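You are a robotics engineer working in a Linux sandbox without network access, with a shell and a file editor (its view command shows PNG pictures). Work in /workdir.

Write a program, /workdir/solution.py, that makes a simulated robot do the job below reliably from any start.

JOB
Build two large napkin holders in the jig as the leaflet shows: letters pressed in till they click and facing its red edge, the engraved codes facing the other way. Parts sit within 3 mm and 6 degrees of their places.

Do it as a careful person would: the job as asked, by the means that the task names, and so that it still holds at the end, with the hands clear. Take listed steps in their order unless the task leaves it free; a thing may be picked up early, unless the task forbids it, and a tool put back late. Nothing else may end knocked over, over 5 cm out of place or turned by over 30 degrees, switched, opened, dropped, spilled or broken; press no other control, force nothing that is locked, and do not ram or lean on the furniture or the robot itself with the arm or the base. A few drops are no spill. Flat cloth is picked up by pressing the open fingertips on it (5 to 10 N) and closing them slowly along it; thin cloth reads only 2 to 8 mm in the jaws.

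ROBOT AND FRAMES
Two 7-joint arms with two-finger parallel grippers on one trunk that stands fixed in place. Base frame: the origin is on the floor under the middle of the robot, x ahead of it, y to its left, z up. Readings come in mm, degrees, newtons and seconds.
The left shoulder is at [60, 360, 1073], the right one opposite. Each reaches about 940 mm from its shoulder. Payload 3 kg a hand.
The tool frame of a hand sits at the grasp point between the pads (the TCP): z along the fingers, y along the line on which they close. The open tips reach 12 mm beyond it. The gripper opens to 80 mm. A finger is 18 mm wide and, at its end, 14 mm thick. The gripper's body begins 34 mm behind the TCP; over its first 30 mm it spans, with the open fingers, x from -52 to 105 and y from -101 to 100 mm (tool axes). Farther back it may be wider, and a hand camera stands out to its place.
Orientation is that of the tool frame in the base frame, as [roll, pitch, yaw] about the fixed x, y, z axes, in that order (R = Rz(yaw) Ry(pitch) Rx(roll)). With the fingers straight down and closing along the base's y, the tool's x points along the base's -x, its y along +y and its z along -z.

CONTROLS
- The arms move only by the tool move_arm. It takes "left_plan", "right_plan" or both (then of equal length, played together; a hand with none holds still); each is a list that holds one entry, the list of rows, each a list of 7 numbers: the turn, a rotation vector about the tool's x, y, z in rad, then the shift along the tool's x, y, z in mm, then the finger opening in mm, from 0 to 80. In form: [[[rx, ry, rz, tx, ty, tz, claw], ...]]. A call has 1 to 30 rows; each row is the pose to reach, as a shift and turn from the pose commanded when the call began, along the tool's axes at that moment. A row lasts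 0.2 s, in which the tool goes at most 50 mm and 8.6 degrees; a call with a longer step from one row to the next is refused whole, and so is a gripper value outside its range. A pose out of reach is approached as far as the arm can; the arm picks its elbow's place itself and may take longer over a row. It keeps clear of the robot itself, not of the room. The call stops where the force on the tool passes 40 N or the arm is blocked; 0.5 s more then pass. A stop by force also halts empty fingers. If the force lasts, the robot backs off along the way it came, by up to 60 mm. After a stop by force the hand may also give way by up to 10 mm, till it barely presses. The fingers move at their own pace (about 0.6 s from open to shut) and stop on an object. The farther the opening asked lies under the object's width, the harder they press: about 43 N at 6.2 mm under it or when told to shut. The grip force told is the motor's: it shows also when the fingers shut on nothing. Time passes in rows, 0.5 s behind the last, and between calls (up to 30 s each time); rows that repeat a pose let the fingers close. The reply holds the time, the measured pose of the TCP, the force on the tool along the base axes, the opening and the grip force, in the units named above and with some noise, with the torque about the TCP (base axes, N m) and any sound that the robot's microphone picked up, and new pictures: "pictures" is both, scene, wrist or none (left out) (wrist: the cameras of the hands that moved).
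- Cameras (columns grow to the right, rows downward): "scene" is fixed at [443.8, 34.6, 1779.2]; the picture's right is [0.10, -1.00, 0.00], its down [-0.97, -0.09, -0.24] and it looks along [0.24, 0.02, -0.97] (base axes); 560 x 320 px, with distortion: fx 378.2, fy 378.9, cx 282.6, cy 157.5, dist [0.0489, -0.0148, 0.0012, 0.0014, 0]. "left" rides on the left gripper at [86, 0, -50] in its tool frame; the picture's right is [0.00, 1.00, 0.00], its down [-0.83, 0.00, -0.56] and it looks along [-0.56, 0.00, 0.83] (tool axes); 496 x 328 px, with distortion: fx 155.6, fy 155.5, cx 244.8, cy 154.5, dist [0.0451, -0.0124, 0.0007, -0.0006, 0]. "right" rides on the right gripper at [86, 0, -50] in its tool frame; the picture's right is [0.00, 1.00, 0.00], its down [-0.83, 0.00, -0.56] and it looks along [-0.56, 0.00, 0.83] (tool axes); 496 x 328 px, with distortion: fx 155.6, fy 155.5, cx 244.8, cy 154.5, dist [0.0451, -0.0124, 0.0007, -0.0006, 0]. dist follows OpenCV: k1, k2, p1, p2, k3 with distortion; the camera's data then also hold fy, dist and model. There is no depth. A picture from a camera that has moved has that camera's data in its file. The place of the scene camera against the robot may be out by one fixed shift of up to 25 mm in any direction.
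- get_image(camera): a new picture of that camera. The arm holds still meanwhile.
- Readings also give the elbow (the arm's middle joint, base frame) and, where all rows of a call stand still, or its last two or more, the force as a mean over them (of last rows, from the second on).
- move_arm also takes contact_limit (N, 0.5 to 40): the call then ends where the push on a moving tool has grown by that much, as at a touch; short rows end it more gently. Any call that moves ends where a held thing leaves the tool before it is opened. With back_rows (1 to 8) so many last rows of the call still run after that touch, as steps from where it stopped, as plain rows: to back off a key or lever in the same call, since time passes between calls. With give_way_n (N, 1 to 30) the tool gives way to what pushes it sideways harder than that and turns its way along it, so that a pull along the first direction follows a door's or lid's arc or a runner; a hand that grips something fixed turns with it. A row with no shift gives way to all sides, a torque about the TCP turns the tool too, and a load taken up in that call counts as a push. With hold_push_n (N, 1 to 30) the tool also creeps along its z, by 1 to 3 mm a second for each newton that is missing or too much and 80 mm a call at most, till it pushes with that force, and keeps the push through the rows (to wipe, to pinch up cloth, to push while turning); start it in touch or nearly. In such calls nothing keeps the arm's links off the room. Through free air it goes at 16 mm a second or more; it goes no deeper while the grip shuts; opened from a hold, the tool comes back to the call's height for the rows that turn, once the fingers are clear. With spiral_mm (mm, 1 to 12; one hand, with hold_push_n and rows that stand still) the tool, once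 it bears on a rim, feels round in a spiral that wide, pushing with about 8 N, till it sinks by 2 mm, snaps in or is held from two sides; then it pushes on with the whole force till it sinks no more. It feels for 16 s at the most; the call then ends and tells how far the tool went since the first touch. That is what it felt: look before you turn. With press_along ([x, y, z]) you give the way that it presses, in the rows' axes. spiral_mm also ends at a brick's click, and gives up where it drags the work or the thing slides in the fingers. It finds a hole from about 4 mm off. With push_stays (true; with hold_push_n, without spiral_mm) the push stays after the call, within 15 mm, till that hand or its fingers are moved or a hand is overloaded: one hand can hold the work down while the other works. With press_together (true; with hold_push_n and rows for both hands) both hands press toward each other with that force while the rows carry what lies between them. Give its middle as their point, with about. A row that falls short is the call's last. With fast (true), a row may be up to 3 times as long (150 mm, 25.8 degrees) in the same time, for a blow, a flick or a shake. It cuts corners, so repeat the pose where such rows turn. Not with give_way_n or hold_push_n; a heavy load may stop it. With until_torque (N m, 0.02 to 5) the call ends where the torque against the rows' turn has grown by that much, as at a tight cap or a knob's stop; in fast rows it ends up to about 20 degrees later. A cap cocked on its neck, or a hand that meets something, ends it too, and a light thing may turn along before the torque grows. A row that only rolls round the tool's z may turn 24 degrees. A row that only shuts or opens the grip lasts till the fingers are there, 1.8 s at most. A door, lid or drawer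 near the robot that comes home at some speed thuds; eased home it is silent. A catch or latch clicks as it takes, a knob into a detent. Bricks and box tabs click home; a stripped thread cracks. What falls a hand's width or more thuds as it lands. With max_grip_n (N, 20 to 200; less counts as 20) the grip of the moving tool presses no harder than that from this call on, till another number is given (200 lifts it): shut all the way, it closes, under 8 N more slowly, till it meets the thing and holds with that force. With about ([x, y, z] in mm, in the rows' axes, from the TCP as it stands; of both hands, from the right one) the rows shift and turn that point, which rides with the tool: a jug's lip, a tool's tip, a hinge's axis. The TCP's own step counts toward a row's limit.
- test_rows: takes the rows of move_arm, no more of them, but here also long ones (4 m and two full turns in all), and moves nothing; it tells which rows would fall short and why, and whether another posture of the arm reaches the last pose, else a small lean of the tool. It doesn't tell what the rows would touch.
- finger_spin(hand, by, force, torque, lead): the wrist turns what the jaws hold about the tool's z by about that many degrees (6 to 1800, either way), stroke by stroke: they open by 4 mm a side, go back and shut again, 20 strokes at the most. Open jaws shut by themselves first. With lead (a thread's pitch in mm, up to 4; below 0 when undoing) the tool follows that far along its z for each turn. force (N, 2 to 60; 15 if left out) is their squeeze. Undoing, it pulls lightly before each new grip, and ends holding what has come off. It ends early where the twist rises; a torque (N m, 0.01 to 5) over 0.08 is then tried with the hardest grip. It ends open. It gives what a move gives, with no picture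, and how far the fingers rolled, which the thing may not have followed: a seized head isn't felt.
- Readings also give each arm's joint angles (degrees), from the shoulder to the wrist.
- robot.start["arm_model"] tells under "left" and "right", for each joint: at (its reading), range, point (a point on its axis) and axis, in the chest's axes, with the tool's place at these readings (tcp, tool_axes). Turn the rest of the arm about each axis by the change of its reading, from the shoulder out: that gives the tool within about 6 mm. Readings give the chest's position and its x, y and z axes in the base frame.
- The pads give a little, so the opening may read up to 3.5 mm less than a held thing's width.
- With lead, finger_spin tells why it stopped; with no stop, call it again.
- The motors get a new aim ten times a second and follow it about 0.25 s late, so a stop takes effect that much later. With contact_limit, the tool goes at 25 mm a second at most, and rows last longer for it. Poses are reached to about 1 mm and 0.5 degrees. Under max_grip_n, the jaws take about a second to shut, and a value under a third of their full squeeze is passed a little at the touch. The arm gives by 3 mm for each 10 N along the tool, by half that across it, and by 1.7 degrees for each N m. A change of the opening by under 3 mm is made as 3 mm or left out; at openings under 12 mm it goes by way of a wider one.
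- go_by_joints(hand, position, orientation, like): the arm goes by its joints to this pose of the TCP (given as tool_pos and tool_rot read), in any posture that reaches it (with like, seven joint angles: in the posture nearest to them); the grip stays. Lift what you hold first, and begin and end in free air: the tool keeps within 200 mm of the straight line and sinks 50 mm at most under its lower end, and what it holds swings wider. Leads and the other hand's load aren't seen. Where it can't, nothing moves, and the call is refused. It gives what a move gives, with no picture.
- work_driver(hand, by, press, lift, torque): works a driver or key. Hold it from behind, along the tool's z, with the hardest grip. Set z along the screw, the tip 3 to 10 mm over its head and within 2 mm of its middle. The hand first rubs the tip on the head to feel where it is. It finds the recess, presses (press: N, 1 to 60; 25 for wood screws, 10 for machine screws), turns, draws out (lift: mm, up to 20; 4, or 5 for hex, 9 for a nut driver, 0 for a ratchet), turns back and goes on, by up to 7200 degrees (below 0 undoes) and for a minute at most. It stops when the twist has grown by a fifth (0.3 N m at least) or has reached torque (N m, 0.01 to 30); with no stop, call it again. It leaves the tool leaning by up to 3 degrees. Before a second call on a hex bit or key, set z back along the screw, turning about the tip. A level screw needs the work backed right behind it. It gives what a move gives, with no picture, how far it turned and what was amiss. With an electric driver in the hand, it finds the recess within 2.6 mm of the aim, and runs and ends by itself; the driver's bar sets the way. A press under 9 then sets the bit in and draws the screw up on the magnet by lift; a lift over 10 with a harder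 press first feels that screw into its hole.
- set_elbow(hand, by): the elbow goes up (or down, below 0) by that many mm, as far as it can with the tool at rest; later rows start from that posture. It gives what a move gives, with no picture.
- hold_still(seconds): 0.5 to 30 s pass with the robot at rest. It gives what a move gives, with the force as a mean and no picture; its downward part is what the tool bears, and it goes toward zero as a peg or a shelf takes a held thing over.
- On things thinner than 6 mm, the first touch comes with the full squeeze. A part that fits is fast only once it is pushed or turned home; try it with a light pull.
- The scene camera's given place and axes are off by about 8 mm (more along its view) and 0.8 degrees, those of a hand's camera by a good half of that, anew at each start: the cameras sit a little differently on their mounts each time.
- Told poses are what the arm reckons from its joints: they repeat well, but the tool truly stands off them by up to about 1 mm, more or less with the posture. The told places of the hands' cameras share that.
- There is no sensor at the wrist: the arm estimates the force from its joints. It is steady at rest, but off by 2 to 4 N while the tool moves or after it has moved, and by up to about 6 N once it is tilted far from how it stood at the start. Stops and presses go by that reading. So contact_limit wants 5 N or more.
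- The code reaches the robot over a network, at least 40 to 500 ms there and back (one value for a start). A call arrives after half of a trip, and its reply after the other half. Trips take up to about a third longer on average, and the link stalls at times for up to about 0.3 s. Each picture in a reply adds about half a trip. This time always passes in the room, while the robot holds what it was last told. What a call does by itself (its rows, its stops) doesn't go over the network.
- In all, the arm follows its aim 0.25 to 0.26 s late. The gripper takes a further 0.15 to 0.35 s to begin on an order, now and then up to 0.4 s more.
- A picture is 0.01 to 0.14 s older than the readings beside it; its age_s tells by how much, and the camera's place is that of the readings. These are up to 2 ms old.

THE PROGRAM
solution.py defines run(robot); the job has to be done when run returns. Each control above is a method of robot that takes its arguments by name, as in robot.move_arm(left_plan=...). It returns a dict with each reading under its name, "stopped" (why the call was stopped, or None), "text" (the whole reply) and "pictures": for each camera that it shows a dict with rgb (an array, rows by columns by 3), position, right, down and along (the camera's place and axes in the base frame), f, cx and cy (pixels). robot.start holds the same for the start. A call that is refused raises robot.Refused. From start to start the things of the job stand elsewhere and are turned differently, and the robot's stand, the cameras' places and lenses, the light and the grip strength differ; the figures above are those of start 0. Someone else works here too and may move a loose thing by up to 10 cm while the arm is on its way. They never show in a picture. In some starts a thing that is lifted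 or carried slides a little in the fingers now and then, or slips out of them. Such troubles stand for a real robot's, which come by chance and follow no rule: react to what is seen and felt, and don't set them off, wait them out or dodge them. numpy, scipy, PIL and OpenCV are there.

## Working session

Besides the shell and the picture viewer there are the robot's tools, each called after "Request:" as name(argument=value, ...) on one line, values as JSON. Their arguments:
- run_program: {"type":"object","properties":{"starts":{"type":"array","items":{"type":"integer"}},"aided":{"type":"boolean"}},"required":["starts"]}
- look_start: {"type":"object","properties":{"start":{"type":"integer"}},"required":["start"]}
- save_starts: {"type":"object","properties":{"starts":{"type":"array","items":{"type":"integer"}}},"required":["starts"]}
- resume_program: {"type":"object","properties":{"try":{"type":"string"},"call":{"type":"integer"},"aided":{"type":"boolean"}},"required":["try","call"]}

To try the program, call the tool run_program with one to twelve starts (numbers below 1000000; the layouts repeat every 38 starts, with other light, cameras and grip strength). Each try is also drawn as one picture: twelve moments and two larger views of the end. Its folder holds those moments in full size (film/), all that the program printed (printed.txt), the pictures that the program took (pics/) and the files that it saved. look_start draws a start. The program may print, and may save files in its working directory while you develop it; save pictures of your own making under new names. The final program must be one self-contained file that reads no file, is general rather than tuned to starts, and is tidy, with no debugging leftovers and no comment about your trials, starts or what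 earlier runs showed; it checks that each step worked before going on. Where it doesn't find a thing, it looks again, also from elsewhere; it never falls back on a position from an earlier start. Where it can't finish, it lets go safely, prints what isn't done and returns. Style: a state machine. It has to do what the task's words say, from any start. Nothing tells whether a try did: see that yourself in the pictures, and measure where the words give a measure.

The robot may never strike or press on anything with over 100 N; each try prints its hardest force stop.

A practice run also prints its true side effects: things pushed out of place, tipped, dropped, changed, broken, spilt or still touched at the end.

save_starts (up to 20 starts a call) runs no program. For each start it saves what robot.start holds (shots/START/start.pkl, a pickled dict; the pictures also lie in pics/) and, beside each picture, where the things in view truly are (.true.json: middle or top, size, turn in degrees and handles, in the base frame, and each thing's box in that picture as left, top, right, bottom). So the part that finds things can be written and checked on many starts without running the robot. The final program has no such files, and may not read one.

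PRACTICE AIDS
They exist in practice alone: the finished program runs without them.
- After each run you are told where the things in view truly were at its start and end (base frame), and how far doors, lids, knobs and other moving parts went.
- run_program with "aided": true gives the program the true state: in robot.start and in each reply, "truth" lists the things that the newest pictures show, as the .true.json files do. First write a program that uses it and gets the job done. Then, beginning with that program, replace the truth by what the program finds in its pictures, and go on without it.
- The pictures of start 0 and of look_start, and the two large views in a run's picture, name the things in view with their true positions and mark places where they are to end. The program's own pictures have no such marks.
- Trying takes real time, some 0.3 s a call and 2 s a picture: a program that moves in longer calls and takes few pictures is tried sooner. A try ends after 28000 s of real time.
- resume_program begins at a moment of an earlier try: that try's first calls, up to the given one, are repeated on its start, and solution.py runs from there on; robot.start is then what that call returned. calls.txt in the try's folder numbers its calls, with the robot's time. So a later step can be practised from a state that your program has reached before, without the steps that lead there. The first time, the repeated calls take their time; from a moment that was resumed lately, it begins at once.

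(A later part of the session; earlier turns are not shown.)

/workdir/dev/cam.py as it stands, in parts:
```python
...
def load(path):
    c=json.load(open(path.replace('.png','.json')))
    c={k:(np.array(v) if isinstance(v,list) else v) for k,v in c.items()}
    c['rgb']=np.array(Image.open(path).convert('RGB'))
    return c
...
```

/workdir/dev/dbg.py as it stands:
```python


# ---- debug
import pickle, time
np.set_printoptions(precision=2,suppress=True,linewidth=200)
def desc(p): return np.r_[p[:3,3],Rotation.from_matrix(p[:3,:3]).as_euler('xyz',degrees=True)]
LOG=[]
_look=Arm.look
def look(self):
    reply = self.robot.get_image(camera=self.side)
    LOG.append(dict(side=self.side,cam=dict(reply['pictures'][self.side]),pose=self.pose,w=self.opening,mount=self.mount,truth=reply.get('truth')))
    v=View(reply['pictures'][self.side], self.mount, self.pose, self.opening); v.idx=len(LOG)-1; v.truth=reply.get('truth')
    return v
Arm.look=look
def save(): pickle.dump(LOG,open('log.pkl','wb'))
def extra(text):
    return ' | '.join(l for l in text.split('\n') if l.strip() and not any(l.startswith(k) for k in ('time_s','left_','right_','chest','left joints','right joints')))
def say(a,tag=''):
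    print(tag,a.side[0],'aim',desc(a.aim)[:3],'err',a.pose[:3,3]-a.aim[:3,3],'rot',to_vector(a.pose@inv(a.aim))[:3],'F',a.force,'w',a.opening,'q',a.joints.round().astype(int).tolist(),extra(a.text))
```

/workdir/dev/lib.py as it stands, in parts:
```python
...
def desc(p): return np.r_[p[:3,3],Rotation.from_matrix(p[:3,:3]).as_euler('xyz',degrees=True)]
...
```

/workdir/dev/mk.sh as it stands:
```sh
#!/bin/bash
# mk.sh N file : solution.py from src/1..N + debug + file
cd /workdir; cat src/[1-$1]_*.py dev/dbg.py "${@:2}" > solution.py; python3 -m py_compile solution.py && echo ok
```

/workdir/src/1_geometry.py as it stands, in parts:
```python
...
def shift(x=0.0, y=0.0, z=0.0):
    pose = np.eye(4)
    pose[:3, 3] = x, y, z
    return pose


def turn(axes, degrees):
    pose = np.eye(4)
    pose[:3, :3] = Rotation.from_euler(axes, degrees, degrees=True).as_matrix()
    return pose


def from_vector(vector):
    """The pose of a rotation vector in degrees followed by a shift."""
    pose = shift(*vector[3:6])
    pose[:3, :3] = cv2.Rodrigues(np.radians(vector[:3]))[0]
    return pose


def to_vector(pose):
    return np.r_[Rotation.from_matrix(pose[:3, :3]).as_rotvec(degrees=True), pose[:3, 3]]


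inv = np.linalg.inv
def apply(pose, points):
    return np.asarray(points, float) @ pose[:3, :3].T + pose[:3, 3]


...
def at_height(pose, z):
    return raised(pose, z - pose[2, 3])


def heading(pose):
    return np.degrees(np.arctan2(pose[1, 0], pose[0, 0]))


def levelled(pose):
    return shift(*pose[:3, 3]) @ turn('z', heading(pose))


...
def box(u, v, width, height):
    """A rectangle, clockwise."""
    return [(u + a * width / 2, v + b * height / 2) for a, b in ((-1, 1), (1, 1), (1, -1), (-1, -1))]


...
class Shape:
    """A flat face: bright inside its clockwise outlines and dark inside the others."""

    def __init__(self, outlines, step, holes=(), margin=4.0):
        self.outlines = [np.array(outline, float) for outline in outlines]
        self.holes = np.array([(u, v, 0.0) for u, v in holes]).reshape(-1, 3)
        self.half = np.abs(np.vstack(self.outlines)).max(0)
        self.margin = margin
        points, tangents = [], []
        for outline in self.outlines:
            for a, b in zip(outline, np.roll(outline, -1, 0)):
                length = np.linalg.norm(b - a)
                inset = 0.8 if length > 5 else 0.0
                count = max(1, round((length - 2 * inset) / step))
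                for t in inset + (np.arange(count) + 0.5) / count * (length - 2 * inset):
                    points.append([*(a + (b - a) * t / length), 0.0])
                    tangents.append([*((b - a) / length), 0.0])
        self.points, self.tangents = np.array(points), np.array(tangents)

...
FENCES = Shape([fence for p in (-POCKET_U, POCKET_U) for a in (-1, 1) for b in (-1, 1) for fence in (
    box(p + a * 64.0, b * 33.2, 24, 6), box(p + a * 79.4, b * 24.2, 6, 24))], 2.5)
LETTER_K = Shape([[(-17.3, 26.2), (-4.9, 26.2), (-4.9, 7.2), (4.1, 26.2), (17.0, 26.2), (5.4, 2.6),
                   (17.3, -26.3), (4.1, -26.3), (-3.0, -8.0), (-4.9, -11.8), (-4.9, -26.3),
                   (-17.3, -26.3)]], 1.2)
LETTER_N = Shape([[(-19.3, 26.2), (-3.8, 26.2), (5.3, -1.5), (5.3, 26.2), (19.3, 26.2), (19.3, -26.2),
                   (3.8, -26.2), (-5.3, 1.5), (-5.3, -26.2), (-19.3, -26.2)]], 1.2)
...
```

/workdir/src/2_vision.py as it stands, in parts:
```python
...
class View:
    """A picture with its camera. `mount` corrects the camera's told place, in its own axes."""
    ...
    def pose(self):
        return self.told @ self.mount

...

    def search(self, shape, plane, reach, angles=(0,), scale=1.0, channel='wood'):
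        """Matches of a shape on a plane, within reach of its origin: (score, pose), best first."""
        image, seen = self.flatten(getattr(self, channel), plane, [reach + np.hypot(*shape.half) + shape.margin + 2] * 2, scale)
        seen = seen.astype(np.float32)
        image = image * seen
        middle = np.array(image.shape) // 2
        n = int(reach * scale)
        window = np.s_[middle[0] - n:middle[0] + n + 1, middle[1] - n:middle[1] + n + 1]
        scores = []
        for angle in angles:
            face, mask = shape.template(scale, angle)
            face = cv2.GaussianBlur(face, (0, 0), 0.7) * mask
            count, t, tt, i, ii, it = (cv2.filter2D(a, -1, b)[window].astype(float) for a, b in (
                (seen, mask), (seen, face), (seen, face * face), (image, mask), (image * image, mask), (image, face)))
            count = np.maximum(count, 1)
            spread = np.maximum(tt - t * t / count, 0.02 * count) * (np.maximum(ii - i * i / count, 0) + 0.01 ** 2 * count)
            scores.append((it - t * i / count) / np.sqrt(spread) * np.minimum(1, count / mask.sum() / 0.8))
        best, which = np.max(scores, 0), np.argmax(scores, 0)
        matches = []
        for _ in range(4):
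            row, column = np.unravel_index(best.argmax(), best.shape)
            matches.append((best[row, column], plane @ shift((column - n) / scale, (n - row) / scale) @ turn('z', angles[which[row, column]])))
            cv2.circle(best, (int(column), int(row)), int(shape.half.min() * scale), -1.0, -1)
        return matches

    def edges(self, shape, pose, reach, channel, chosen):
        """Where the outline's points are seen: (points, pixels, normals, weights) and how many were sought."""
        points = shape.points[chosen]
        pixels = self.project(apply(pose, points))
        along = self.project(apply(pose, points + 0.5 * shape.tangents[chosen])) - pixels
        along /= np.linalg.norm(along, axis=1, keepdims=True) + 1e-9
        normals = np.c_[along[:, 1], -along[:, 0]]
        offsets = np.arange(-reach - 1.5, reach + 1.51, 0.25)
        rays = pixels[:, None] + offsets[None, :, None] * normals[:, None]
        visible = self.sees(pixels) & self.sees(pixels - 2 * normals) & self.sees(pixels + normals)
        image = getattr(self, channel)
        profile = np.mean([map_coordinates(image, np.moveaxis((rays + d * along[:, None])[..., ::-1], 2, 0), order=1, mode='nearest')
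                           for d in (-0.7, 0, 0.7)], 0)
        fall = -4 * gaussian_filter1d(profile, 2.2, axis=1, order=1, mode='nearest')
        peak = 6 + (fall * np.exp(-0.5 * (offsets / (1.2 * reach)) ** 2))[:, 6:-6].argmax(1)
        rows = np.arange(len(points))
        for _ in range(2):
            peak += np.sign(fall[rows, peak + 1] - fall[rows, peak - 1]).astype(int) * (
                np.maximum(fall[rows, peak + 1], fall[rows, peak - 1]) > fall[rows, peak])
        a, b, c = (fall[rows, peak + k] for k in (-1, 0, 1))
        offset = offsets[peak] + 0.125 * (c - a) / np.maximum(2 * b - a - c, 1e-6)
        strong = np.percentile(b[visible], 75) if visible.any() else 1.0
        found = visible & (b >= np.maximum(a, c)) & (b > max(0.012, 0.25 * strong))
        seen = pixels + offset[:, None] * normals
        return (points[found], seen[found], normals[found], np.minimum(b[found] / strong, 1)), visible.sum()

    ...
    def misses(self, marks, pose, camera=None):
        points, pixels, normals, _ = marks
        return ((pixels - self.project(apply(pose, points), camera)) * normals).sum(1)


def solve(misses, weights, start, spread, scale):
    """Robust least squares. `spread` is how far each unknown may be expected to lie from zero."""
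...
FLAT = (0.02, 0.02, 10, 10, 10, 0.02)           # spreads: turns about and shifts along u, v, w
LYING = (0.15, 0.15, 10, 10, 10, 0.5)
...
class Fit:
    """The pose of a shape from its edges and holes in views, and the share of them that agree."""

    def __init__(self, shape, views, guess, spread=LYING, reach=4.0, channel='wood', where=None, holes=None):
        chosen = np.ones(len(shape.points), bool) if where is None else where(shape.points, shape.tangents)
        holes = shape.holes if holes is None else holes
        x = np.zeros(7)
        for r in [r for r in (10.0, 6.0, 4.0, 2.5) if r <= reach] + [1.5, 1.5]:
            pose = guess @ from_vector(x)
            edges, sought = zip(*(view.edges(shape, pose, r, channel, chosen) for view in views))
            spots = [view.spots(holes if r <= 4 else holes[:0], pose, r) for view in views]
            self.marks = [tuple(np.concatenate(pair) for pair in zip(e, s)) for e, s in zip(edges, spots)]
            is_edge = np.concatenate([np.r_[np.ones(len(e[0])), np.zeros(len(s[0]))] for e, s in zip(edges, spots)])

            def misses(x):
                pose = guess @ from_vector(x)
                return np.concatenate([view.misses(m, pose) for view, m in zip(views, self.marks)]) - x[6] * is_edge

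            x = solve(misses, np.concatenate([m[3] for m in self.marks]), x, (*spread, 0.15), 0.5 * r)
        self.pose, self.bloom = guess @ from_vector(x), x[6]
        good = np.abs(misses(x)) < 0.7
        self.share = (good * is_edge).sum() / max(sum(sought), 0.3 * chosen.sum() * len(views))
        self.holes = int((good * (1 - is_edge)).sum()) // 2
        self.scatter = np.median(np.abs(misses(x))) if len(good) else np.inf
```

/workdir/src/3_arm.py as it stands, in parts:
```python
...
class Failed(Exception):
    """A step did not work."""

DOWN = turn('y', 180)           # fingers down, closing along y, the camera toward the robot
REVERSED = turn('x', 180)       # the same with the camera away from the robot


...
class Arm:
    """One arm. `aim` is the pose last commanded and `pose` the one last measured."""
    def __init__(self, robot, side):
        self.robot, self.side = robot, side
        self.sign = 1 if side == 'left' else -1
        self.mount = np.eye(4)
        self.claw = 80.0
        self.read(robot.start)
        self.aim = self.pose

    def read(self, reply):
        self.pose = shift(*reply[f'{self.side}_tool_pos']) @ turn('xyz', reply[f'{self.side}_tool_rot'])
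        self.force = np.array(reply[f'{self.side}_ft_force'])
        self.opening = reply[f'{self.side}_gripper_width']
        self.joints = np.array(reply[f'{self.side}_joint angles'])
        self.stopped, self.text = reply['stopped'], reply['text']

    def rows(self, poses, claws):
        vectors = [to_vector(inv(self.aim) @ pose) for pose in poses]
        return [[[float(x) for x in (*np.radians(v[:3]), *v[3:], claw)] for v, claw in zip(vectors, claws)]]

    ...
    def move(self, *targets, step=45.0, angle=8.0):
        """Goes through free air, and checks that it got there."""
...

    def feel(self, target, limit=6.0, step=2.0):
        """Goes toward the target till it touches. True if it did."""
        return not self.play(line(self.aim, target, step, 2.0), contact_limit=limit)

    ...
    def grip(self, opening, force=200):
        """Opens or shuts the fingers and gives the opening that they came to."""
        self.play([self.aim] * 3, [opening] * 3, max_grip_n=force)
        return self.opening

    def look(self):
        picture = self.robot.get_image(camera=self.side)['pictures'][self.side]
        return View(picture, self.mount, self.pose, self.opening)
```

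View /workdir/v/a.png

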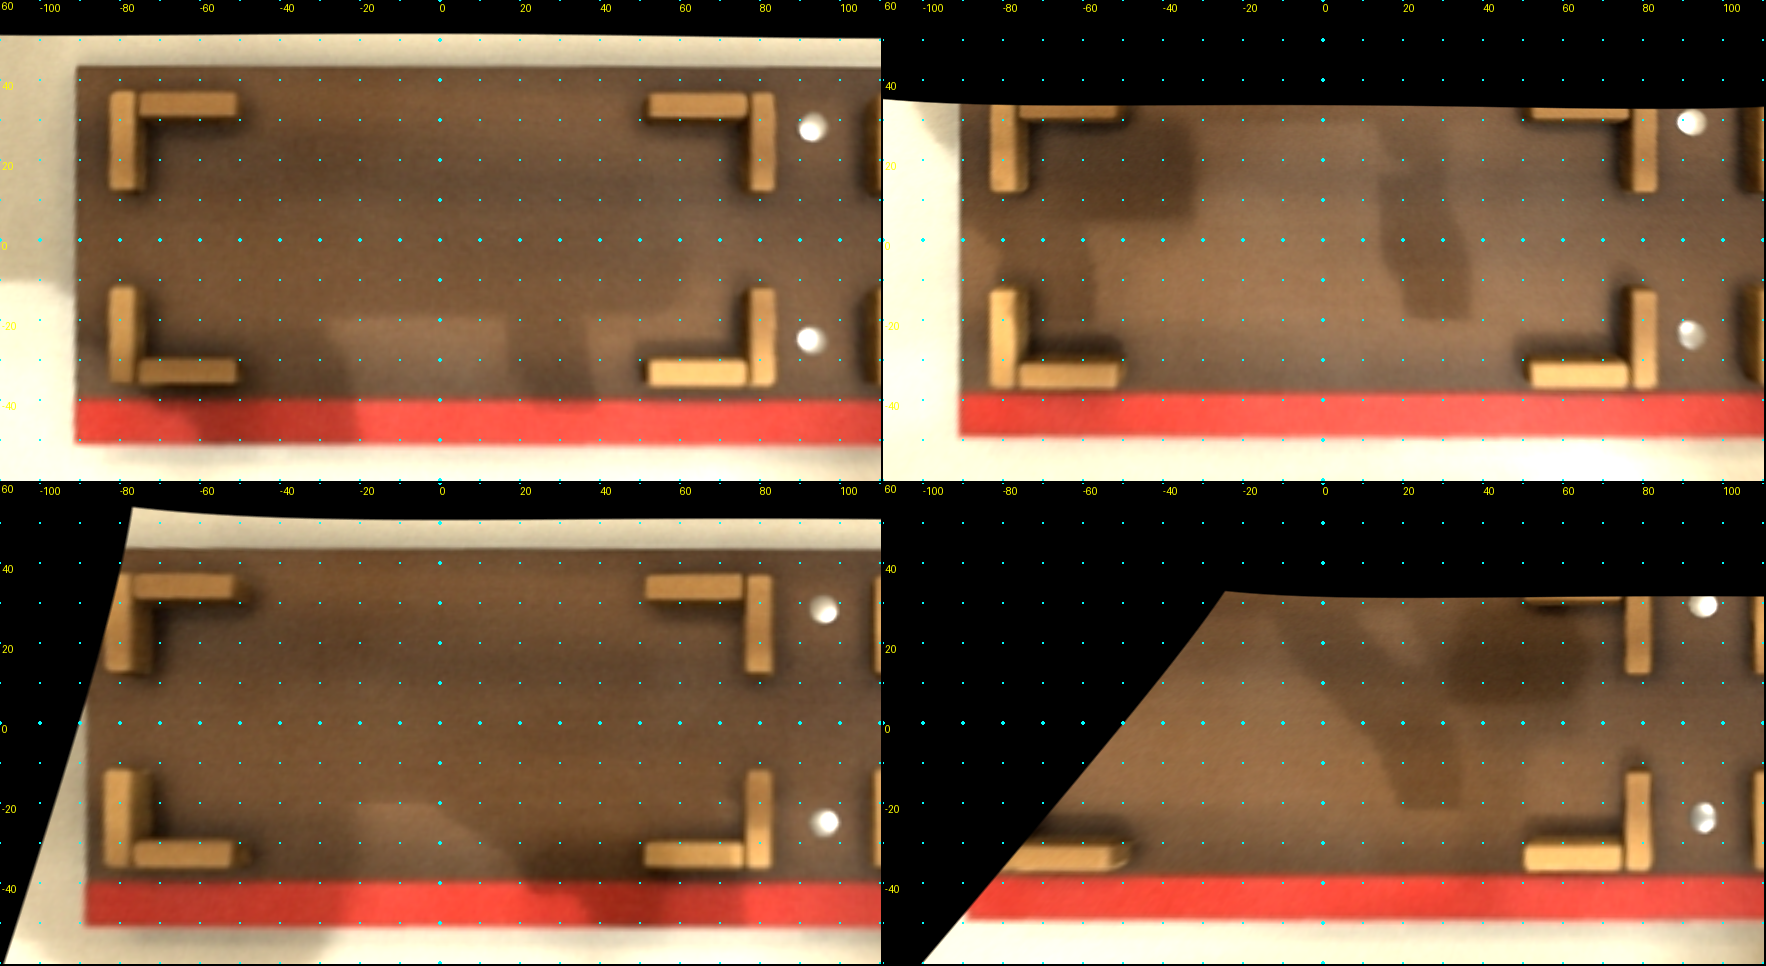

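```bash
cd /workdir && python3 - <<'E'
p='src/1_geometry.py'; s=open(p).read()
s=s.replace('''    """A flat face: bright inside its clockwise outlines and dark inside the others."""

    def __init__(self, outlines, step, holes=(), margin=4.0):''','''    """A flat face: bright inside its clockwise outlines and dark inside the others.

    `channel` names the colour that it is bright in. With `bright_walls` its sides have that
    colour too, so that only the edges which face away from a camera tell where it is.
    """

    def __init__(self, outlines, step, holes=(), margin=4.0, channel='wood', bright_walls=False):''')
s=s.replace("        self.margin = margin\n","        self.margin, self.channel, self.bright_walls = margin, channel, bright_walls\n")
s=s.replace("box(p + a * 64.0, b * 33.2, 24, 6), box(p + a * 79.4, b * 24.2, 6, 24))], 2.5)","box(p + a * 63.0, b * 33.5, 24, 6), box(p + a * 79.5, b * 24.5, 6, 24))], 2.5, bright_walls=True)\nRED_EDGE = Shape([box(0, 0, 378, 11.6)], 4.0, margin=8.0, channel='red')")
open(p,'w').write(s)
p='src/2_vision.py'; s=open(p).read()
s=s.replace(", scale=1.0, channel='wood'):",", scale=1.0):").replace("getattr(self, channel), plane,","getattr(self, shape.channel), plane,")
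s=s.replace("def edges(self, shape, pose, reach, channel, chosen):","def edges(self, shape, pose, reach, chosen):").replace("image = getattr(self, channel)","""if shape.bright_walls:
            visible &= np.cross(shape.tangents[chosen], apply(inv(pose), self.pose[:3, 3]) - points)[:, 2] < 5
        image = getattr(self, shape.channel)""")
s=s.replace("reach=4.0, channel='wood', where","reach=4.0, where").replace("view.edges(shape, pose, r, channel, chosen)","view.edges(shape, pose, r, chosen)")
s=s.replace("max(sum(sought), 0.3 * chosen.sum() * len(views))","max(sum(sought), 0.3 * chosen.sum() * len(views), 1)")
open(p,'w').write(s)
E
python3 - <<'E'
exec(open('/workdir/dev/lib.py').read())
log=pickle.load(open('/workdir/dev/log36.pkl','rb')); M=from_vector(np.load('/workdir/dev/x36.npy'))
def V(i):
    l=log[i]; T=shift(*l['p']); T[:3,:3]=l['R']; return View(l['cam'],M,T,l['w'])
P=lambda x,y,z: shift(x,y,z)@turn('z',-90)
vs=[V(i) for i in (38,39,40,41)]
for v in [[v] for v in vs]+[vs]:
    f=Fit(FENCES,v,P(705.5,-45,753),LYING[:5]+(3,)); print(desc(f.pose),f.share,f.bloom,f.scatter)
# residual per edge class
import collections
d=collections.defaultdict(list)
for v,m in zip(vs,f.marks):
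    r=v.misses(m,f.pose)*np.linalg.norm(apply(f.pose,m[0])-v.pose[:3,3],axis=1)/155.6
    for p,x in zip(m[0],r):
        u=abs(abs(p[0])-96); vv=abs(p[1])
        for nm,val,c in (('u',u,(51,75,76.5,82.5)),('v',vv,(12.5,30.5,36.5))):
            for cc in c:
                if abs(val-cc)<.01: d[nm,cc].append(x)
for k in sorted(d): print(k,len(d[k]),np.round(np.median(d[k]),2))
g=Fit(RED_EDGE,vs,f.pose@shift(0,-46,-6),LYING[:5]+(3,)); print(desc(inv(f.pose)@g.pose),g.share,g.bloom,g.scatter)
for v,m in zip(vs,g.marks):
    r=v.misses(m,g.pose); print([np.round(np.median(r[s]),2) for s in (m[0][:,1]>5.7,m[0][:,1]<-5.7,m[0][:,0]<-188.9,m[0][:,0]>188.9) if s.any()])
E
```

```text
[705.83 -45.14 752.39  -0.14   0.06 -90.12] 0.8606060606060606 0.2342877436005838 0.16921087779629962
[705.15 -45.63 752.1    0.     0.63 -90.2 ] 0.8806818181818182 0.1784284679404228 0.22731350215775803
[706.14 -44.68 752.87  -0.44   0.08 -90.07] 0.8787878787878788 0.011635504351416314 0.22080870025624122
[704.89 -43.89 752.19   0.02  -0.04 -89.94] 0.7291666666666667 -0.2615301921599094 0.11765536701362428
[705.9  -45.05 752.74  -0.56   0.16 -90.03] 0.7224264705882353 0.27027037191437886 0.3255275778692833
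('u', 51) 16 -0.72
('u', 75) 12 0.23
('u', 76.5) 88 -0.21
('u', 82.5) 87 0.44
('v', 12.5) 23 0.43
('v', 30.5) 62 0.42
('v', 36.5) 225 0.32
[ -0.96 -46.38  -4.97   0.23   0.1   -0.06] 0.9941434846266471 -0.01886421429096215 0.1395335299378559
[np.float64(-0.06), np.float64(0.2), np.float64(-0.05)]
[np.float64(-0.19), np.float64(0.02), np.float64(0.27)]
[np.float64(0.18), np.float64(-0.05), np.float64(-0.36)]
[np.float64(-0.02), np.float64(-0.18), np.float64(1.63)]
```

```bash
cd /workdir && python3 - <<'E'
p='src/1_geometry.py'; s=open(p).read()
s=s.replace("box(p + a * 63.0, b * 33.5, 24, 6), box(p + a * 79.5, b * 24.5, 6, 24))","box(p + a * 63.6, b * 33.5, 23.4, 6.4), box(p + a * 79.7, b * 24.5, 6.2, 24.6))")
open(p,'w').write(s)
p='src/2_vision.py'; s=open(p).read()
s+='''

def calibrate(sightings):
    """The mount that makes views agree. `sightings` holds (shape, pose, view) of things that lie flat and still."""
    mount = sightings[0][2].mount
    poses = {shape: levelled(pose) for shape, pose, _ in sightings}
    shapes = list(poses)
    fits = [(shape, view, Fit(shape, [view], pose, LYING[:5] + (4,))) for shape, pose, view in sightings]
    fits = [(shape, view, fit.marks[0]) for shape, view, fit in fits if fit.share > 0.6]

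    def misses(x):
        moved = {shape: poses[shape] @ from_vector(x[7 + 6 * k:]) for k, shape in enumerate(shapes)}
        return np.concatenate([view.misses(marks, moved[shape], view.told @ mount @ from_vector(x))
                               for shape, view, marks in fits]) - x[6]

    spread = (0.1, 0.1, 0.1, 1, 1, 1, 0.1) + (0.1, 0.1, 10, 10, 10, 10) * len(shapes)
    x = np.zeros(len(spread))
    for scale in (20.0, 2.0, 0.7):
        x = solve(misses, np.concatenate([marks[3] for *_, marks in fits]), x, spread, scale)
    return mount @ from_vector(x), np.median(np.abs(misses(x))), len(fits)
'''
open(p,'w').write(s)
p='src/3_arm.py'; s=open(p).read()
s=s.replace('''DOWN = turn('y', 180)           # fingers down, closing along y, the camera toward the robot
REVERSED = turn('x', 180)       # the same with the camera away from the robot
''','''AHEAD = turn('z', -90)          # a frame in which v points away from the robot
TRAVEL_HEIGHT = 905.0
''')
s=s.replace('''    def rows(self''','''    def hand(self, yaw=0.0, tilt=0.0, lean=0.0):
        """An orientation in a frame with w up. At zero the fingers point down and close along u,
        with the camera toward v. Yaw turns the camera outward, lean tips the fingers inward and
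        tilt tips them toward v."""
        return turn('zyx', (self.sign * yaw, -self.sign * lean, tilt)) @ turn('xz', (180, 90))

    def attitude(self, pose):
        """How far the fingers are swung from straight down, as a rotation vector, and the yaw."""
        axis = np.cross((0, 0, -1), pose[:3, 2])
        swing = axis / (np.linalg.norm(axis) + 1e-12) * np.degrees(np.arccos(np.clip(-pose[2, 2], -1, 1)))
        yaw = self.sign * heading(inv(from_vector(np.r_[swing, 0, 0, 0])) @ pose)
        return np.r_[swing, (yaw + 55) % 360 - 55]

    def rows(self''')
s=s.replace('''    def feel(self''','''    def sweep(self, target):
        """Goes straight to the target and turns the way round that the wrist allows."""
        a, b = (np.r_[self.attitude(pose), pose[:3, 3]] for pose in (self.aim, target))
        count = int(max(np.linalg.norm((b - a)[:3]) + abs(b[3] - a[3]), np.linalg.norm((b - a)[4:]) / 5.5) / 8) + 1
        steps = [a + (b - a) * k / count for k in range(1, count)]
        self.move(*[from_vector(np.r_[x[:3], x[4:]]) @ AHEAD @ self.hand(x[3]) for x in steps], target)

    def travel(self, target, height=TRAVEL_HEIGHT):
        """Goes up, across and down."""
        if self.aim[2, 3] < height - 1:
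            self.move(at_height(self.aim, height))
        self.sweep(at_height(target, max(height, target[2, 3])))
        if target[2, 3] < height:
            self.move(target)

    def park(self):
        self.travel(shift(430, self.sign * 370, 1000) @ AHEAD @ self.hand(45))

    def feel(self''')
s=s.replace('''    def look(self):''','''    def over(self, place, distance=130.0, yaw=0.0, tilt=20.0, lean=0.0):
        """A pose from which the camera sees the place beside the fingers."""
        return place @ self.hand(yaw, tilt, lean) @ shift(0.33 * distance - 86, 0, 50 - 0.95 * distance)

    def look(self):''')
open(p,'w').write(s)
E
cat > dev/e8.py <<'E'
def run(robot):
    try: main(robot)
    finally: save()
def main(robot):
    arms=L,R=Arm(robot,'left'),Arm(robot,'right')
    for a in arms: a.park(); a.grip(80); say(a)
    L.travel(shift(560,60,1000)@AHEAD@L.hand(0,25)); v=L.look()
    m=v.search(RED_EDGE,shift(730,0,748)@AHEAD,200,angles=(-6,-3,0,3,6),scale=.5); print([round(x[0],2) for x in m],desc(m[0][1]))
    f=Fit(RED_EDGE,[v],m[0][1],FLAT); jig=f.pose@shift(0,46.4); print(desc(jig),f.share)
    for a in arms:
        s=a.sign; c=jig@shift(-s*105,-129.5,12.3); S=[]
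        parts=[(LETTER_K,jig@shift(-s*141,-129.5,12.3)),(LETTER_N,jig@shift(-s*69,-129.5,12.3))]
        for k,(d,yaw,tilt,lean) in enumerate([(190,0,20,0),(110,0,20,0),(120,0,-10,0),(120,50,15,-10),(120,90,0,-15),(120,130,-10,-10),(120,180,-10,0),(130,180,15,0)]):
            p=a.over(c,d,yaw,tilt,lean)
            a.travel(p) if k==0 else a.sweep(p)
            v=a.look(); o=[]
            for sh,g in parts:
                sc,p=v.search(sh,g,20,angles=(0,))[0]; S.append((sh,p,v)); o.append(round(sc,2))
            say(a,str(o))
        t=time.time(); a.mount,sc,n=calibrate(S); print(to_vector(a.mount),sc,n,time.time()-t)
        for sh,p,v in S: v.mount=a.mount
        for sh,g in parts:
            f=Fit(sh,[v for s_,_,v in S if s_ is sh],g,LYING[:5]+(4,),reach=6); print(desc(f.pose),f.bloom,f.share,f.scatter)
        vs=[]
        for d,tilt,du in ((150,30,0),(125,35,20)):
            a.travel(a.over(jig@shift(-s*(96-du),-15,5),d,0,tilt),860); vs.append(a.look())
        f=Fit(FENCES,vs,vs[0].search(FENCES,jig@shift(0,0,5),15,angles=(-2,0,2))[0][1],LYING[:5]+(3,)); print('jig',desc(f.pose),f.share); say(a)
        a.park()
E
dev/mk.sh 3 dev/e8.py
```

```text
ok
```

Request:
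run_program(starts=[36,17], aided=true)

```text
start 36: the program ran to its end; ended at 95 s after 62 calls; force stops 0; side effects: none; picture: runs/015_start36/film.png
truly, at the start (base frame, mm): large slotted foot middle [505.0, 270.0, 758.0], turned -90.0 degrees; large engraved plate middle [595.0, 270.0, 804.0], turned -90.0 degrees; large drilled plate middle [728.0, 270.0, 797.0], turned -90.0 degrees; large slotted foot middle [505.0, -360.0, 758.0], turned -90.0 degrees; large engraved plate middle [595.0, -360.0, 804.0], turned -90.0 degrees; large drilled plate middle [728.0, -360.0, 797.0], turned -90.0 degrees; large letter k middle [576.0, 96.0, 755.0], turned -90.0 degrees; large letter n middle [576.0, 24.0, 755.0], turned -90.0 degrees; large digit eight middle [508.0, 60.0, 755.0], turned -90.0 degrees; large digit five middle [508.0, 112.0, 755.0], turned -90.0 degrees; large digit eight middle [508.0, 8.0, 755.0], turned -90.0 degrees; large letter k middle [576.0, -186.0, 755.0], turned -90.0 degrees; large letter n middle [576.0, -114.0, 755.0], turned -90.0 degrees; large digit eight middle [508.0, -98.0, 755.0], turned -90.0 degrees; large digit five middle [508.0, -202.0, 755.0], turned -90.0 degrees; large digit eight middle [508.0, -150.0, 755.0], turned -90.0 degrees
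truly, at the end (base frame, mm): large slotted foot middle [505.0, 270.0, 758.0], turned -90.0 degrees; large engraved plate middle [595.0, 270.0, 804.0], turned -90.0 degrees; large drilled plate middle [728.0, 270.0, 797.0], turned -90.0 degrees; large slotted foot middle [505.0, -360.0, 758.0], turned -90.0 degrees; large engraved plate middle [595.0, -360.0, 804.0], turned -90.0 degrees; large drilled plate middle [728.0, -360.0, 797.0], turned -90.0 degrees; large letter k middle [576.0, 96.0, 755.0], turned -90.0 degrees; large letter n middle [576.0, 24.0, 755.0], turned -90.0 degrees; large digit eight middle [508.0, 60.0, 755.0], turned -90.0 degrees; large digit five middle [508.0, 112.0, 755.0], turned -90.0 degrees; large digit eight middle [508.0, 8.0, 755.0], turned -90.0 degrees; large letter k middle [576.0, -186.0, 755.0], turned -90.0 degrees; large letter n middle [576.0, -114.0, 755.0], turned -90.0 degrees; large digit eight middle [508.0, -98.0, 755.0], turned -90.0 degrees; large digit five middle [508.0, -202.0, 755.0], turned -90.0 degrees; large digit eight middle [508.0, -150.0, 755.0], turned -90.0 degrees
 0.28 -0.4  -0.35] rot [-0.2   0.1   0.21] F [-1.1  0.1  1.4] w 80.0 q [46, 29, -16, 121, -1, 18, 34] 
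[-0.13 -0.01  1.68 -3.34  3.65 -0.81] 0.27790258739360874 16 0.4811713695526123
[577.41  96.7  759.93  -0.29  -0.13 -91.31] 0.366186586218123 0.8912162162162162 0.2933088615158254
[575.54  24.81 760.04  -0.49  -0.2  -91.65] 0.37245057742800936 0.8027522935779816 0.25463985781270193
jig [703.32 -45.65 752.36  -0.34   0.43 -91.46] 0.803030303030303
 l aim [618.64  31.37 783.65] err [-0.84  0.03 -0.15] rot [0.08 0.   0.02] F [-0.7 -0.9  1.2] w 80.0 q [42, 41, -16, 110, -85, 8, -64] 
[np.float64(0.98), np.float64(0.97)] r aim [ 514.45 -150.06  874.96] err [-0.75  0.16 -0.36] rot [-0.    0.   -0.03] F [-2.3 -1.   2.5] w 80.0 q [38, 10, -17, 146, -39, 7, -120] 
[np.float64(0.99), np.float64(0.97)] r aim [ 515.63 -150.05  794.51] err [-0.63 -0.35 -0.21] rot [ 0.09  0.1  -0.1 ] F [-0.7  0.8  1.5] w 80.0 q [47, 27, -28, 141, -49, -6, -107] 
[np.float64(0.98), np.float64(0.98)] r aim [ 546.39 -149.93  831.38] err [-0.79  0.03 -0.48] rot [0.1  0.1  0.25] F [-0.7 -0.9 -0.7] w 80.0 q [0, 25, 22, 124, -8, 42, -153] 
[np.float64(0.98), np.float64(0.98)] r aim [ 537.26 -103.85  807.5 ] err [-0.66  0.35  0.2 ] rot [0.16 0.04 0.13] F [ 0.6 -0.8  0.6] w 80.0 q [36, 25, -8, 131, -39, 20, -63] 
[np.float64(0.99), np.float64(0.97)] r aim [580.72 -88.4  810.11] err [-0.22  0.1  -0.11] rot [-0.2   0.19 -0.09] F [ 0.7 -0.1 -1.4] w 80.0 q [34, 33, -4, 112, -16, 44, -47] 
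[np.float64(0.99), np.float64(0.97)] r aim [ 620.03 -103.51  811.11] err [-0.33  0.31 -0.11] rot [-0.01 -0.07 -0.06] F [0.4 1.7 0.2] w 80.0 q [32, 39, -7, 100, 0, 54, -25] 
[np.float64(0.97), np.float64(0.96)] r aim [ 637.78 -149.55  815.27] err [-0.58  0.25  0.13] rot [-0.1  -0.    0.08] F [0.1 1.2 0.1] w 80.0 q [31, 37, -12, 104, 14, 50, 10] 
[np.float64(0.9), np.float64(0.89)] r aim [ 603.58 -149.69  842.45] err [ 0.02 -0.31 -0.05] rot [ 0.1  -0.1  -0.11] F [-1.5  1.7  1.1] w 80.0 q [42, 25, -19, 130, 8, 13, 18] 
[ 0.19  0.65 -0.57  4.56 -1.12 -1.93] 0.1509186178413362 16 0.47482752799987793
[ 576.07 -186.11  759.49   -0.16    0.06  -88.8 ] 0.3651280872889478 0.9358108108108109 0.15888908715392286
[ 574.57 -113.93  759.94   -0.42    0.39  -88.75] 0.29151844238986485 0.9323394495412844 0.14025852931508215
jig [702.4  -44.57 752.41  -0.18   0.01 -88.71] 0.7037037037037037
 r aim [ 619.27 -120.63  783.65] err [-0.57 -0.37 -0.45] rot [-0.17  0.1  -0.15] F [-1.6 -0.8  2.8] w 80.0 q [40, 40, -22, 111, -114, 1, -40]

start 17: the program crashed; ended at 62 s after 46 calls; force stops 0; side effects: none; picture: runs/015_start17/film.png
truly, at the start (base frame, mm): large slotted foot middle [655.0, 370.0, 758.0], turned -90.0 degrees; large engraved plate middle [745.0, 370.0, 804.0], turned -90.0 degrees; large drilled plate middle [878.0, 370.0, 797.0], turned -90.0 degrees; large slotted foot middle [655.0, -260.0, 758.0], turned -90.0 degrees; large engraved plate middle [745.0, -260.0, 804.0], turned -90.0 degrees; large drilled plate middle [878.0, -260.0, 797.0], turned -90.0 degrees; large letter k middle [726.0, 196.0, 755.0], turned -90.0 degrees; large letter n middle [726.0, 124.0, 755.0], turned -90.0 degrees; large digit eight middle [658.0, 160.0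, 755.0], turned -90.0 degrees; large digit five middle [658.0, 212.0, 755.0], turned -90.0 degrees; large digit eight middle [658.0, 108.0, 755.0], turned -90.0 degrees; large letter k middle [726.0, -86.0, 755.0], turned -90.0 degrees; large letter n middle [726.0, -14.0, 755.0], turned -90.0 degrees; large digit eight middle [658.0, 2.0, 755.0], turned -90.0 degrees; large digit five middle [658.0, -102.0, 755.0], turned -90.0 degrees; large digit eight middle [658.0, -50.0, 755.0], turned -90.0 degrees
truly, at the end (base frame, mm): large slotted foot middle [655.0, 370.0, 758.0], turned -90.0 degrees; large engraved plate middle [745.0, 370.0, 804.0], turned -90.0 degrees; large drilled plate middle [878.0, 370.0, 797.0], turned -90.0 degrees; large slotted foot middle [655.0, -260.0, 758.0], turned -90.0 degrees; large engraved plate middle [745.0, -260.0, 804.0], turned -90.0 degrees; large drilled plate middle [878.0, -260.0, 797.0], turned -90.0 degrees; large letter k middle [726.0, 196.0, 755.0], turned -90.0 degrees; large letter n middle [726.0, 124.0, 755.0], turned -90.0 degrees; large digit eight middle [658.0, 160.0, 755.0], turned -90.0 degrees; large digit five middle [658.0, 212.0, 755.0], turned -90.0 degrees; large digit eight middle [658.0, 108.0, 755.0], turned -90.0 degrees; large letter k middle [726.0, -86.0, 755.0], turned -90.0 degrees; large letter n middle [726.0, -14.0, 755.0], turned -90.0 degrees; large digit eight middle [658.0, 2.0, 755.0], turned -90.0 degrees; large digit five middle [658.0, -102.0, 755.0], turned -90.0 degrees; large digit eight middle [658.0, -50.0, 755.0], turned -90.0 degrees
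1  -0.01] F [ 0.9  0.9 -0.2] w 80.0 q [26, 66, -22, 53, 24, 75, 6] 
[np.float64(0.91), np.float64(0.88)] l aim [750.53 160.83 842.45] err [-0.23 -0.03 -0.55] rot [ 0.1  -0.1   0.32] F [ 1.9  2.3 -0.3] w 80.0 q [41, 45, -26, 98, 26, 29, 2] 
[-0.15  0.01 -0.37 -0.15 -2.49  3.81] 0.16713978034658214 16 0.47548937797546387
[725.35 195.75 761.07  -0.11  -0.08 -89.83] 0.3649004300497301 0.9695945945945946 0.15651738603229043
[725.28 123.73 761.21  -0.03  -0.47 -90.  ] 0.3693457374363155 0.9426605504587156 0.17606887372402374
jig [854.49  54.48 753.79  -0.07  -0.2  -90.03] 0.9461279461279462
 l aim [766.28 131.8  783.65] err [-0.58  0.6  -0.25] rot [-0.    0.   -0.01] F [1.5 2.9 0. ] w 80.0 q [29, 52, -17, 97, -39, -1, -118] 
[np.float64(0.97), np.float64(0.97)] r aim [661.05 -49.03 874.96] err [-0.25 -0.17 -0.66] rot [-0.   -0.1  -0.21] F [0.6 0.6 0.7] w 80.0 q [28, 31, -1, 111, -24, 22, -131] 
[np.float64(0.96), np.float64(0.94)] r aim [662.24 -49.03 794.51] err [-0.14  0.23  0.09] rot [-0.   -0.1  -0.21] F [ 0.1 -1.   1.3] w 80.0 q [31, 41, -5, 108, -26, 14, -128] 
[np.float64(0.97), np.float64(0.96)] r aim [693.   -49.08 831.38] err [-0.5  -0.02  0.62] rot [-0.    0.2   0.29] F [0.3 1.4 0.4] w 80.0 q [15, 51, 14, 77, -8, 63, -151] 
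[np.float64(0.96), np.float64(0.96)] r aim [684.13  -2.95 807.5 ] err [ 0.17 -0.25  0.3 ] rot [0.12 0.25 0.09] F [-0.7  0.2  2.4] w 80.0 q [40, 48, -9, 90, -16, 37, -82] 
[np.float64(0.97), np.float64(0.94)] r aim [727.68  12.25 810.11] err [-0.28 -0.35  0.39] rot [-0.1  -0.29 -0.13] F [-0.1 -1.1 -0.1] w 80.0 q [37, 68, -10, 49, -3, 72, -56] 
Traceback (most recent call last):
  File "solution.py", line 496, in run
    try: main(robot)
         ~~~~^^^^^^^
  File "solution.py", line 509, in main
    a.travel(p) if k==0 else a.sweep(p)
                             ~~~~~~~^^^
  File "solution.py", line 442, in sweep
    self.move(*[from_vector(np.r_[x[:3], x[4:]]) @ AHEAD @ self.hand(x[3]) for x in steps], target)
    ~~~~~~~~~^^^^^^^^^^^^^^^^^^^^^^^^^^^^^^^^^^^^^^^^^^^^^^^^^^^^^^^^^^^^^^^^^^^^^^^^^^^^^^^^^^^^^^
  File "solution.py", line 435, in move
    raise Failed(f'the {self.side} arm did not get to its pose ({self.stopped or "out of reach"})')
<run_path>.Failed: the right arm did not get to its pose (out of reach)
```

```bash
cd /workdir && python3 - <<'E'
p='src/3_arm.py'; s=open(p).read()
s=s.replace('''        self.mount = np.eye(4)
''','''        self.shoulder = np.add(robot.start['chest position'], robot.start['arm_model'][side]['point'][0])
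        self.mount = np.eye(4)
''')
s=s.replace('''    def rows(self''','''    def stretch(self, pose):
        """The distance from the shoulder to the wrist at this pose."""
        to_wrist = apply(inv(pose), self.shoulder) + (0, 0, 207)
        return np.hypot(to_wrist[2], np.hypot(*to_wrist[:2]) - 88)

    def least_tilt(self, pose_at, start=0.0, limit=LONGEST_STRETCH - 10):
        """The smallest tilt from `start` on at which the arm reaches `pose_at(tilt)`."""
        for tilt in np.arange(start, 70):
            if self.stretch(pose_at(tilt)) <= limit:
                return tilt
        raise Failed(f'the {self.side} arm cannot reach that far')

    def rows(self''')
s=s.replace("TRAVEL_HEIGHT = 905.0\n","TRAVEL_HEIGHT = 905.0\nLONGEST_STRETCH = 715.0\n")
s=s.replace('''        return place @ self.hand(yaw, tilt, lean) @ shift(0.33 * distance - 86, 0, 50 - 0.95 * distance)
''','''        def pose_at(t):
            return place @ self.hand(yaw, t, lean) @ shift(0.33 * distance - 86, 0, 50 - 0.95 * distance)

        return pose_at(self.least_tilt(pose_at, tilt, LONGEST_STRETCH - 20))
''')
open(p,'w').write(s)
E
python3 - <<'E'
import pickle,numpy as np
print({(tuple(pickle.load(open(f'/workdir/shots/{s}/start.pkl','rb'))['chest position'][2:]),tuple(pickle.load(open(f'/workdir/shots/{s}/start.pkl','rb'))['arm_model']['left']['point'][0])) for s in range(38)})
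E
cat > dev/e8.py <<'E'
def run(robot):
    try: main(robot)
    finally: save()
def main(robot):
    arms=L,R=Arm(robot,'left'),Arm(robot,'right')
    for a in arms: a.park(); a.grip(80)
    L.travel(shift(560,60,1000)@AHEAD@L.hand(0,25)); v=L.look()
    m=v.search(RED_EDGE,shift(730,0,748)@AHEAD,200,angles=(-6,-3,0,3,6),scale=.5); print([round(float(x[0]),2) for x in m],desc(m[0][1]))
    f=Fit(RED_EDGE,[v],m[0][1],FLAT); jig=f.pose@shift(0,46.4); print(desc(jig),f.share)
    for a in arms:
        s=a.sign; c=jig@shift(-s*105,-129.5,12.3)
        for k,(d,yaw,tilt,lean,du) in enumerate([(200,0,20,0,0),(110,0,20,0,-45),(110,0,20,0,50),(120,0,-5,0,0),(130,0,45,0,0),(120,45,10,0,0),(120,90,0,-15,0),(120,90,0,15,0),(120,135,0,0,0),(110,180,-10,0,-30),(110,180,-10,0,30)]):
            p=a.over(c@shift(s*du),d,yaw,tilt,lean)
            a.travel(p) if k==0 else a.sweep(p)
            v=a.look()
        for d,tilt,du in ((150,30,0),(125,35,20)):
            a.travel(a.over(jig@shift(-s*(96-du),-15,5),d,0,tilt),860); a.look()
        a.park()
E
dev/mk.sh 3 dev/e8.py
```

```text
{((1072.9,), (60.0, 360.0, 0.0)), ((1073.2,), (60.0, 360.0, 0.0)), ((1073.0,), (60.0, 360.0, 0.0)), ((1072.8,), (60.0, 360.0, 0.0)), ((1073.1,), (60.0, 360.0, 0.0))}
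ok
```

Request:
run_program(starts=[36,17,5], aided=true)

```text
start 36: the program ran to its end; ended at 109 s after 74 calls; force stops 0; side effects: none; picture: runs/016_start36/film.png
truly, at the start (base frame, mm): large slotted foot middle [505.0, 270.0, 758.0], turned -90.0 degrees; large engraved plate middle [595.0, 270.0, 804.0], turned -90.0 degrees; large drilled plate middle [728.0, 270.0, 797.0], turned -90.0 degrees; large slotted foot middle [505.0, -360.0, 758.0], turned -90.0 degrees; large engraved plate middle [595.0, -360.0, 804.0], turned -90.0 degrees; large drilled plate middle [728.0, -360.0, 797.0], turned -90.0 degrees; large letter k middle [576.0, 96.0, 755.0], turned -90.0 degrees; large letter n middle [576.0, 24.0, 755.0], turned -90.0 degrees; large digit eight middle [508.0, 60.0, 755.0], turned -90.0 degrees; large digit five middle [508.0, 112.0, 755.0], turned -90.0 degrees; large digit eight middle [508.0, 8.0, 755.0], turned -90.0 degrees; large letter k middle [576.0, -186.0, 755.0], turned -90.0 degrees; large letter n middle [576.0, -114.0, 755.0], turned -90.0 degrees; large digit eight middle [508.0, -98.0, 755.0], turned -90.0 degrees; large digit five middle [508.0, -202.0, 755.0], turned -90.0 degrees; large digit eight middle [508.0, -150.0, 755.0], turned -90.0 degrees
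truly, at the end (base frame, mm): large slotted foot middle [505.0, 270.0, 758.0], turned -90.0 degrees; large engraved plate middle [595.0, 270.0, 804.0], turned -90.0 degrees; large drilled plate middle [728.0, 270.0, 797.0], turned -90.0 degrees; large slotted foot middle [505.0, -360.0, 758.0], turned -90.0 degrees; large engraved plate middle [595.0, -360.0, 804.0], turned -90.0 degrees; large drilled plate middle [728.0, -360.0, 797.0], turned -90.0 degrees; large letter k middle [576.0, 96.0, 755.0], turned -90.0 degrees; large letter n middle [576.0, 24.0, 755.0], turned -90.0 degrees; large digit eight middle [508.0, 60.0, 755.0], turned -90.0 degrees; large digit five middle [508.0, 112.0, 755.0], turned -90.0 degrees; large digit eight middle [508.0, 8.0, 755.0], turned -90.0 degrees; large letter k middle [576.0, -186.0, 755.0], turned -90.0 degrees; large letter n middle [576.0, -114.0, 755.0], turned -90.0 degrees; large digit eight middle [508.0, -98.0, 755.0], turned -90.0 degrees; large digit five middle [508.0, -202.0, 755.0], turned -90.0 degrees; large digit eight middle [508.0, -150.0, 755.0], turned -90.0 degrees
[0.96, 0.94, 0.94, 0.91] [664. -44. 748.   0.   0. -90.]
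[710.04 -44.25 748.     0.     0.   -89.77] 1.0

start 17: the program ran to its end; ended at 94 s after 74 calls; force stops 0; side effects: none; picture: runs/016_start17/film.png
truly, at the start (base frame, mm): large slotted foot middle [655.0, 370.0, 758.0], turned -90.0 degrees; large engraved plate middle [745.0, 370.0, 804.0], turned -90.0 degrees; large drilled plate middle [878.0, 370.0, 797.0], turned -90.0 degrees; large slotted foot middle [655.0, -260.0, 758.0], turned -90.0 degrees; large engraved plate middle [745.0, -260.0, 804.0], turned -90.0 degrees; large drilled plate middle [878.0, -260.0, 797.0], turned -90.0 degrees; large letter k middle [726.0, 196.0, 755.0], turned -90.0 degrees; large letter n middle [726.0, 124.0, 755.0], turned -90.0 degrees; large digit eight middle [658.0, 160.0, 755.0], turned -90.0 degrees; large digit five middle [658.0, 212.0, 755.0], turned -90.0 degrees; large digit eight middle [658.0, 108.0, 755.0], turned -90.0 degrees; large letter k middle [726.0, -86.0, 755.0], turned -90.0 degrees; large letter n middle [726.0, -14.0, 755.0], turned -90.0 degrees; large digit eight middle [658.0, 2.0, 755.0], turned -90.0 degrees; large digit five middle [658.0, -102.0, 755.0], turned -90.0 degrees; large digit eight middle [658.0, -50.0, 755.0], turned -90.0 degrees
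truly, at the end (base frame, mm): large slotted foot middle [655.0, 370.0, 758.0], turned -90.0 degrees; large engraved plate middle [745.0, 370.0, 804.0], turned -90.0 degrees; large drilled plate middle [878.0, 370.0, 797.0], turned -90.0 degrees; large slotted foot middle [655.0, -260.0, 758.0], turned -90.0 degrees; large engraved plate middle [745.0, -260.0, 804.0], turned -90.0 degrees; large drilled plate middle [878.0, -260.0, 797.0], turned -90.0 degrees; large letter k middle [726.0, 196.0, 755.0], turned -90.0 degrees; large letter n middle [726.0, 124.0, 755.0], turned -90.0 degrees; large digit eight middle [658.0, 160.0, 755.0], turned -90.0 degrees; large digit five middle [658.0, 212.0, 755.0], turned -90.0 degrees; large digit eight middle [658.0, 108.0, 755.0], turned -90.0 degrees; large letter k middle [726.0, -86.0, 755.0], turned -90.0 degrees; large letter n middle [726.0, -14.0, 755.0], turned -90.0 degrees; large digit eight middle [658.0, 2.0, 755.0], turned -90.0 degrees; large digit five middle [658.0, -102.0, 755.0], turned -90.0 degrees; large digit eight middle [658.0, -50.0, 755.0], turned -90.0 degrees
[0.94, 0.93, 0.93, 0.91] [810.  54. 748.   0.   0. -90.]
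[856.76  55.42 748.     0.     0.   -90.12] 0.7291666666666666

start 5: the program ran to its end; ended at 102 s after 74 calls; force stops 0; side effects: none; picture: runs/016_start5/film.png
truly, at the start (base frame, mm): large slotted foot middle [505.0, 420.0, 758.0], turned -90.0 degrees; large engraved plate middle [595.0, 420.0, 804.0], turned -90.0 degrees; large drilled plate middle [728.0, 420.0, 797.0], turned -90.0 degrees; large slotted foot middle [505.0, -210.0, 758.0], turned -90.0 degrees; large engraved plate middle [595.0, -210.0, 804.0], turned -90.0 degrees; large drilled plate middle [727.0, -210.0, 797.0], turned -90.0 degrees; large letter k middle [576.0, 246.0, 755.0], turned -90.0 degrees; large letter n middle [576.0, 174.0, 755.0], turned -90.0 degrees; large digit eight middle [508.0, 210.0, 755.0], turned -90.0 degrees; large digit five middle [508.0, 262.0, 755.0], turned -90.0 degrees; large digit eight middle [508.0, 158.0, 755.0], turned -90.0 degrees; large letter k middle [576.0, -36.0, 755.0], turned -90.0 degrees; large letter n middle [576.0, 36.0, 755.0], turned -90.0 degrees; large digit eight middle [508.0, 52.0, 755.0], turned -90.0 degrees; large digit five middle [508.0, -52.0, 755.0], turned -90.0 degrees; large digit eight middle [508.0, 0.0, 755.0], turned -90.0 degrees
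truly, at the end (base frame, mm): large slotted foot middle [505.0, 420.0, 758.0], turned -90.0 degrees; large engraved plate middle [595.0, 420.0, 804.0], turned -90.0 degrees; large drilled plate middle [728.0, 420.0, 797.0], turned -90.0 degrees; large slotted foot middle [505.0, -210.0, 758.0], turned -90.0 degrees; large engraved plate middle [595.0, -210.0, 804.0], turned -90.0 degrees; large drilled plate middle [727.0, -210.0, 797.0], turned -90.0 degrees; large letter k middle [576.0, 246.0, 755.0], turned -90.0 degrees; large letter n middle [576.0, 174.0, 755.0], turned -90.0 degrees; large digit eight middle [508.0, 210.0, 755.0], turned -90.0 degrees; large digit five middle [508.0, 262.0, 755.0], turned -90.0 degrees; large digit eight middle [508.0, 158.0, 755.0], turned -90.0 degrees; large letter k middle [576.0, -36.0, 755.0], turned -90.0 degrees; large letter n middle [576.0, 36.0, 755.0], turned -90.0 degrees; large digit eight middle [508.0, 52.0, 755.0], turned -90.0 degrees; large digit five middle [508.0, -52.0, 755.0], turned -90.0 degrees; large digit eight middle [508.0, 0.0, 755.0], turned -90.0 degrees
[0.97, 0.96, 0.95, 0.93] [664. 108. 748.   0.   0. -90.]
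[709.97 110.85 748.     0.    -0.   -90.05] 0.9895833333333334
```

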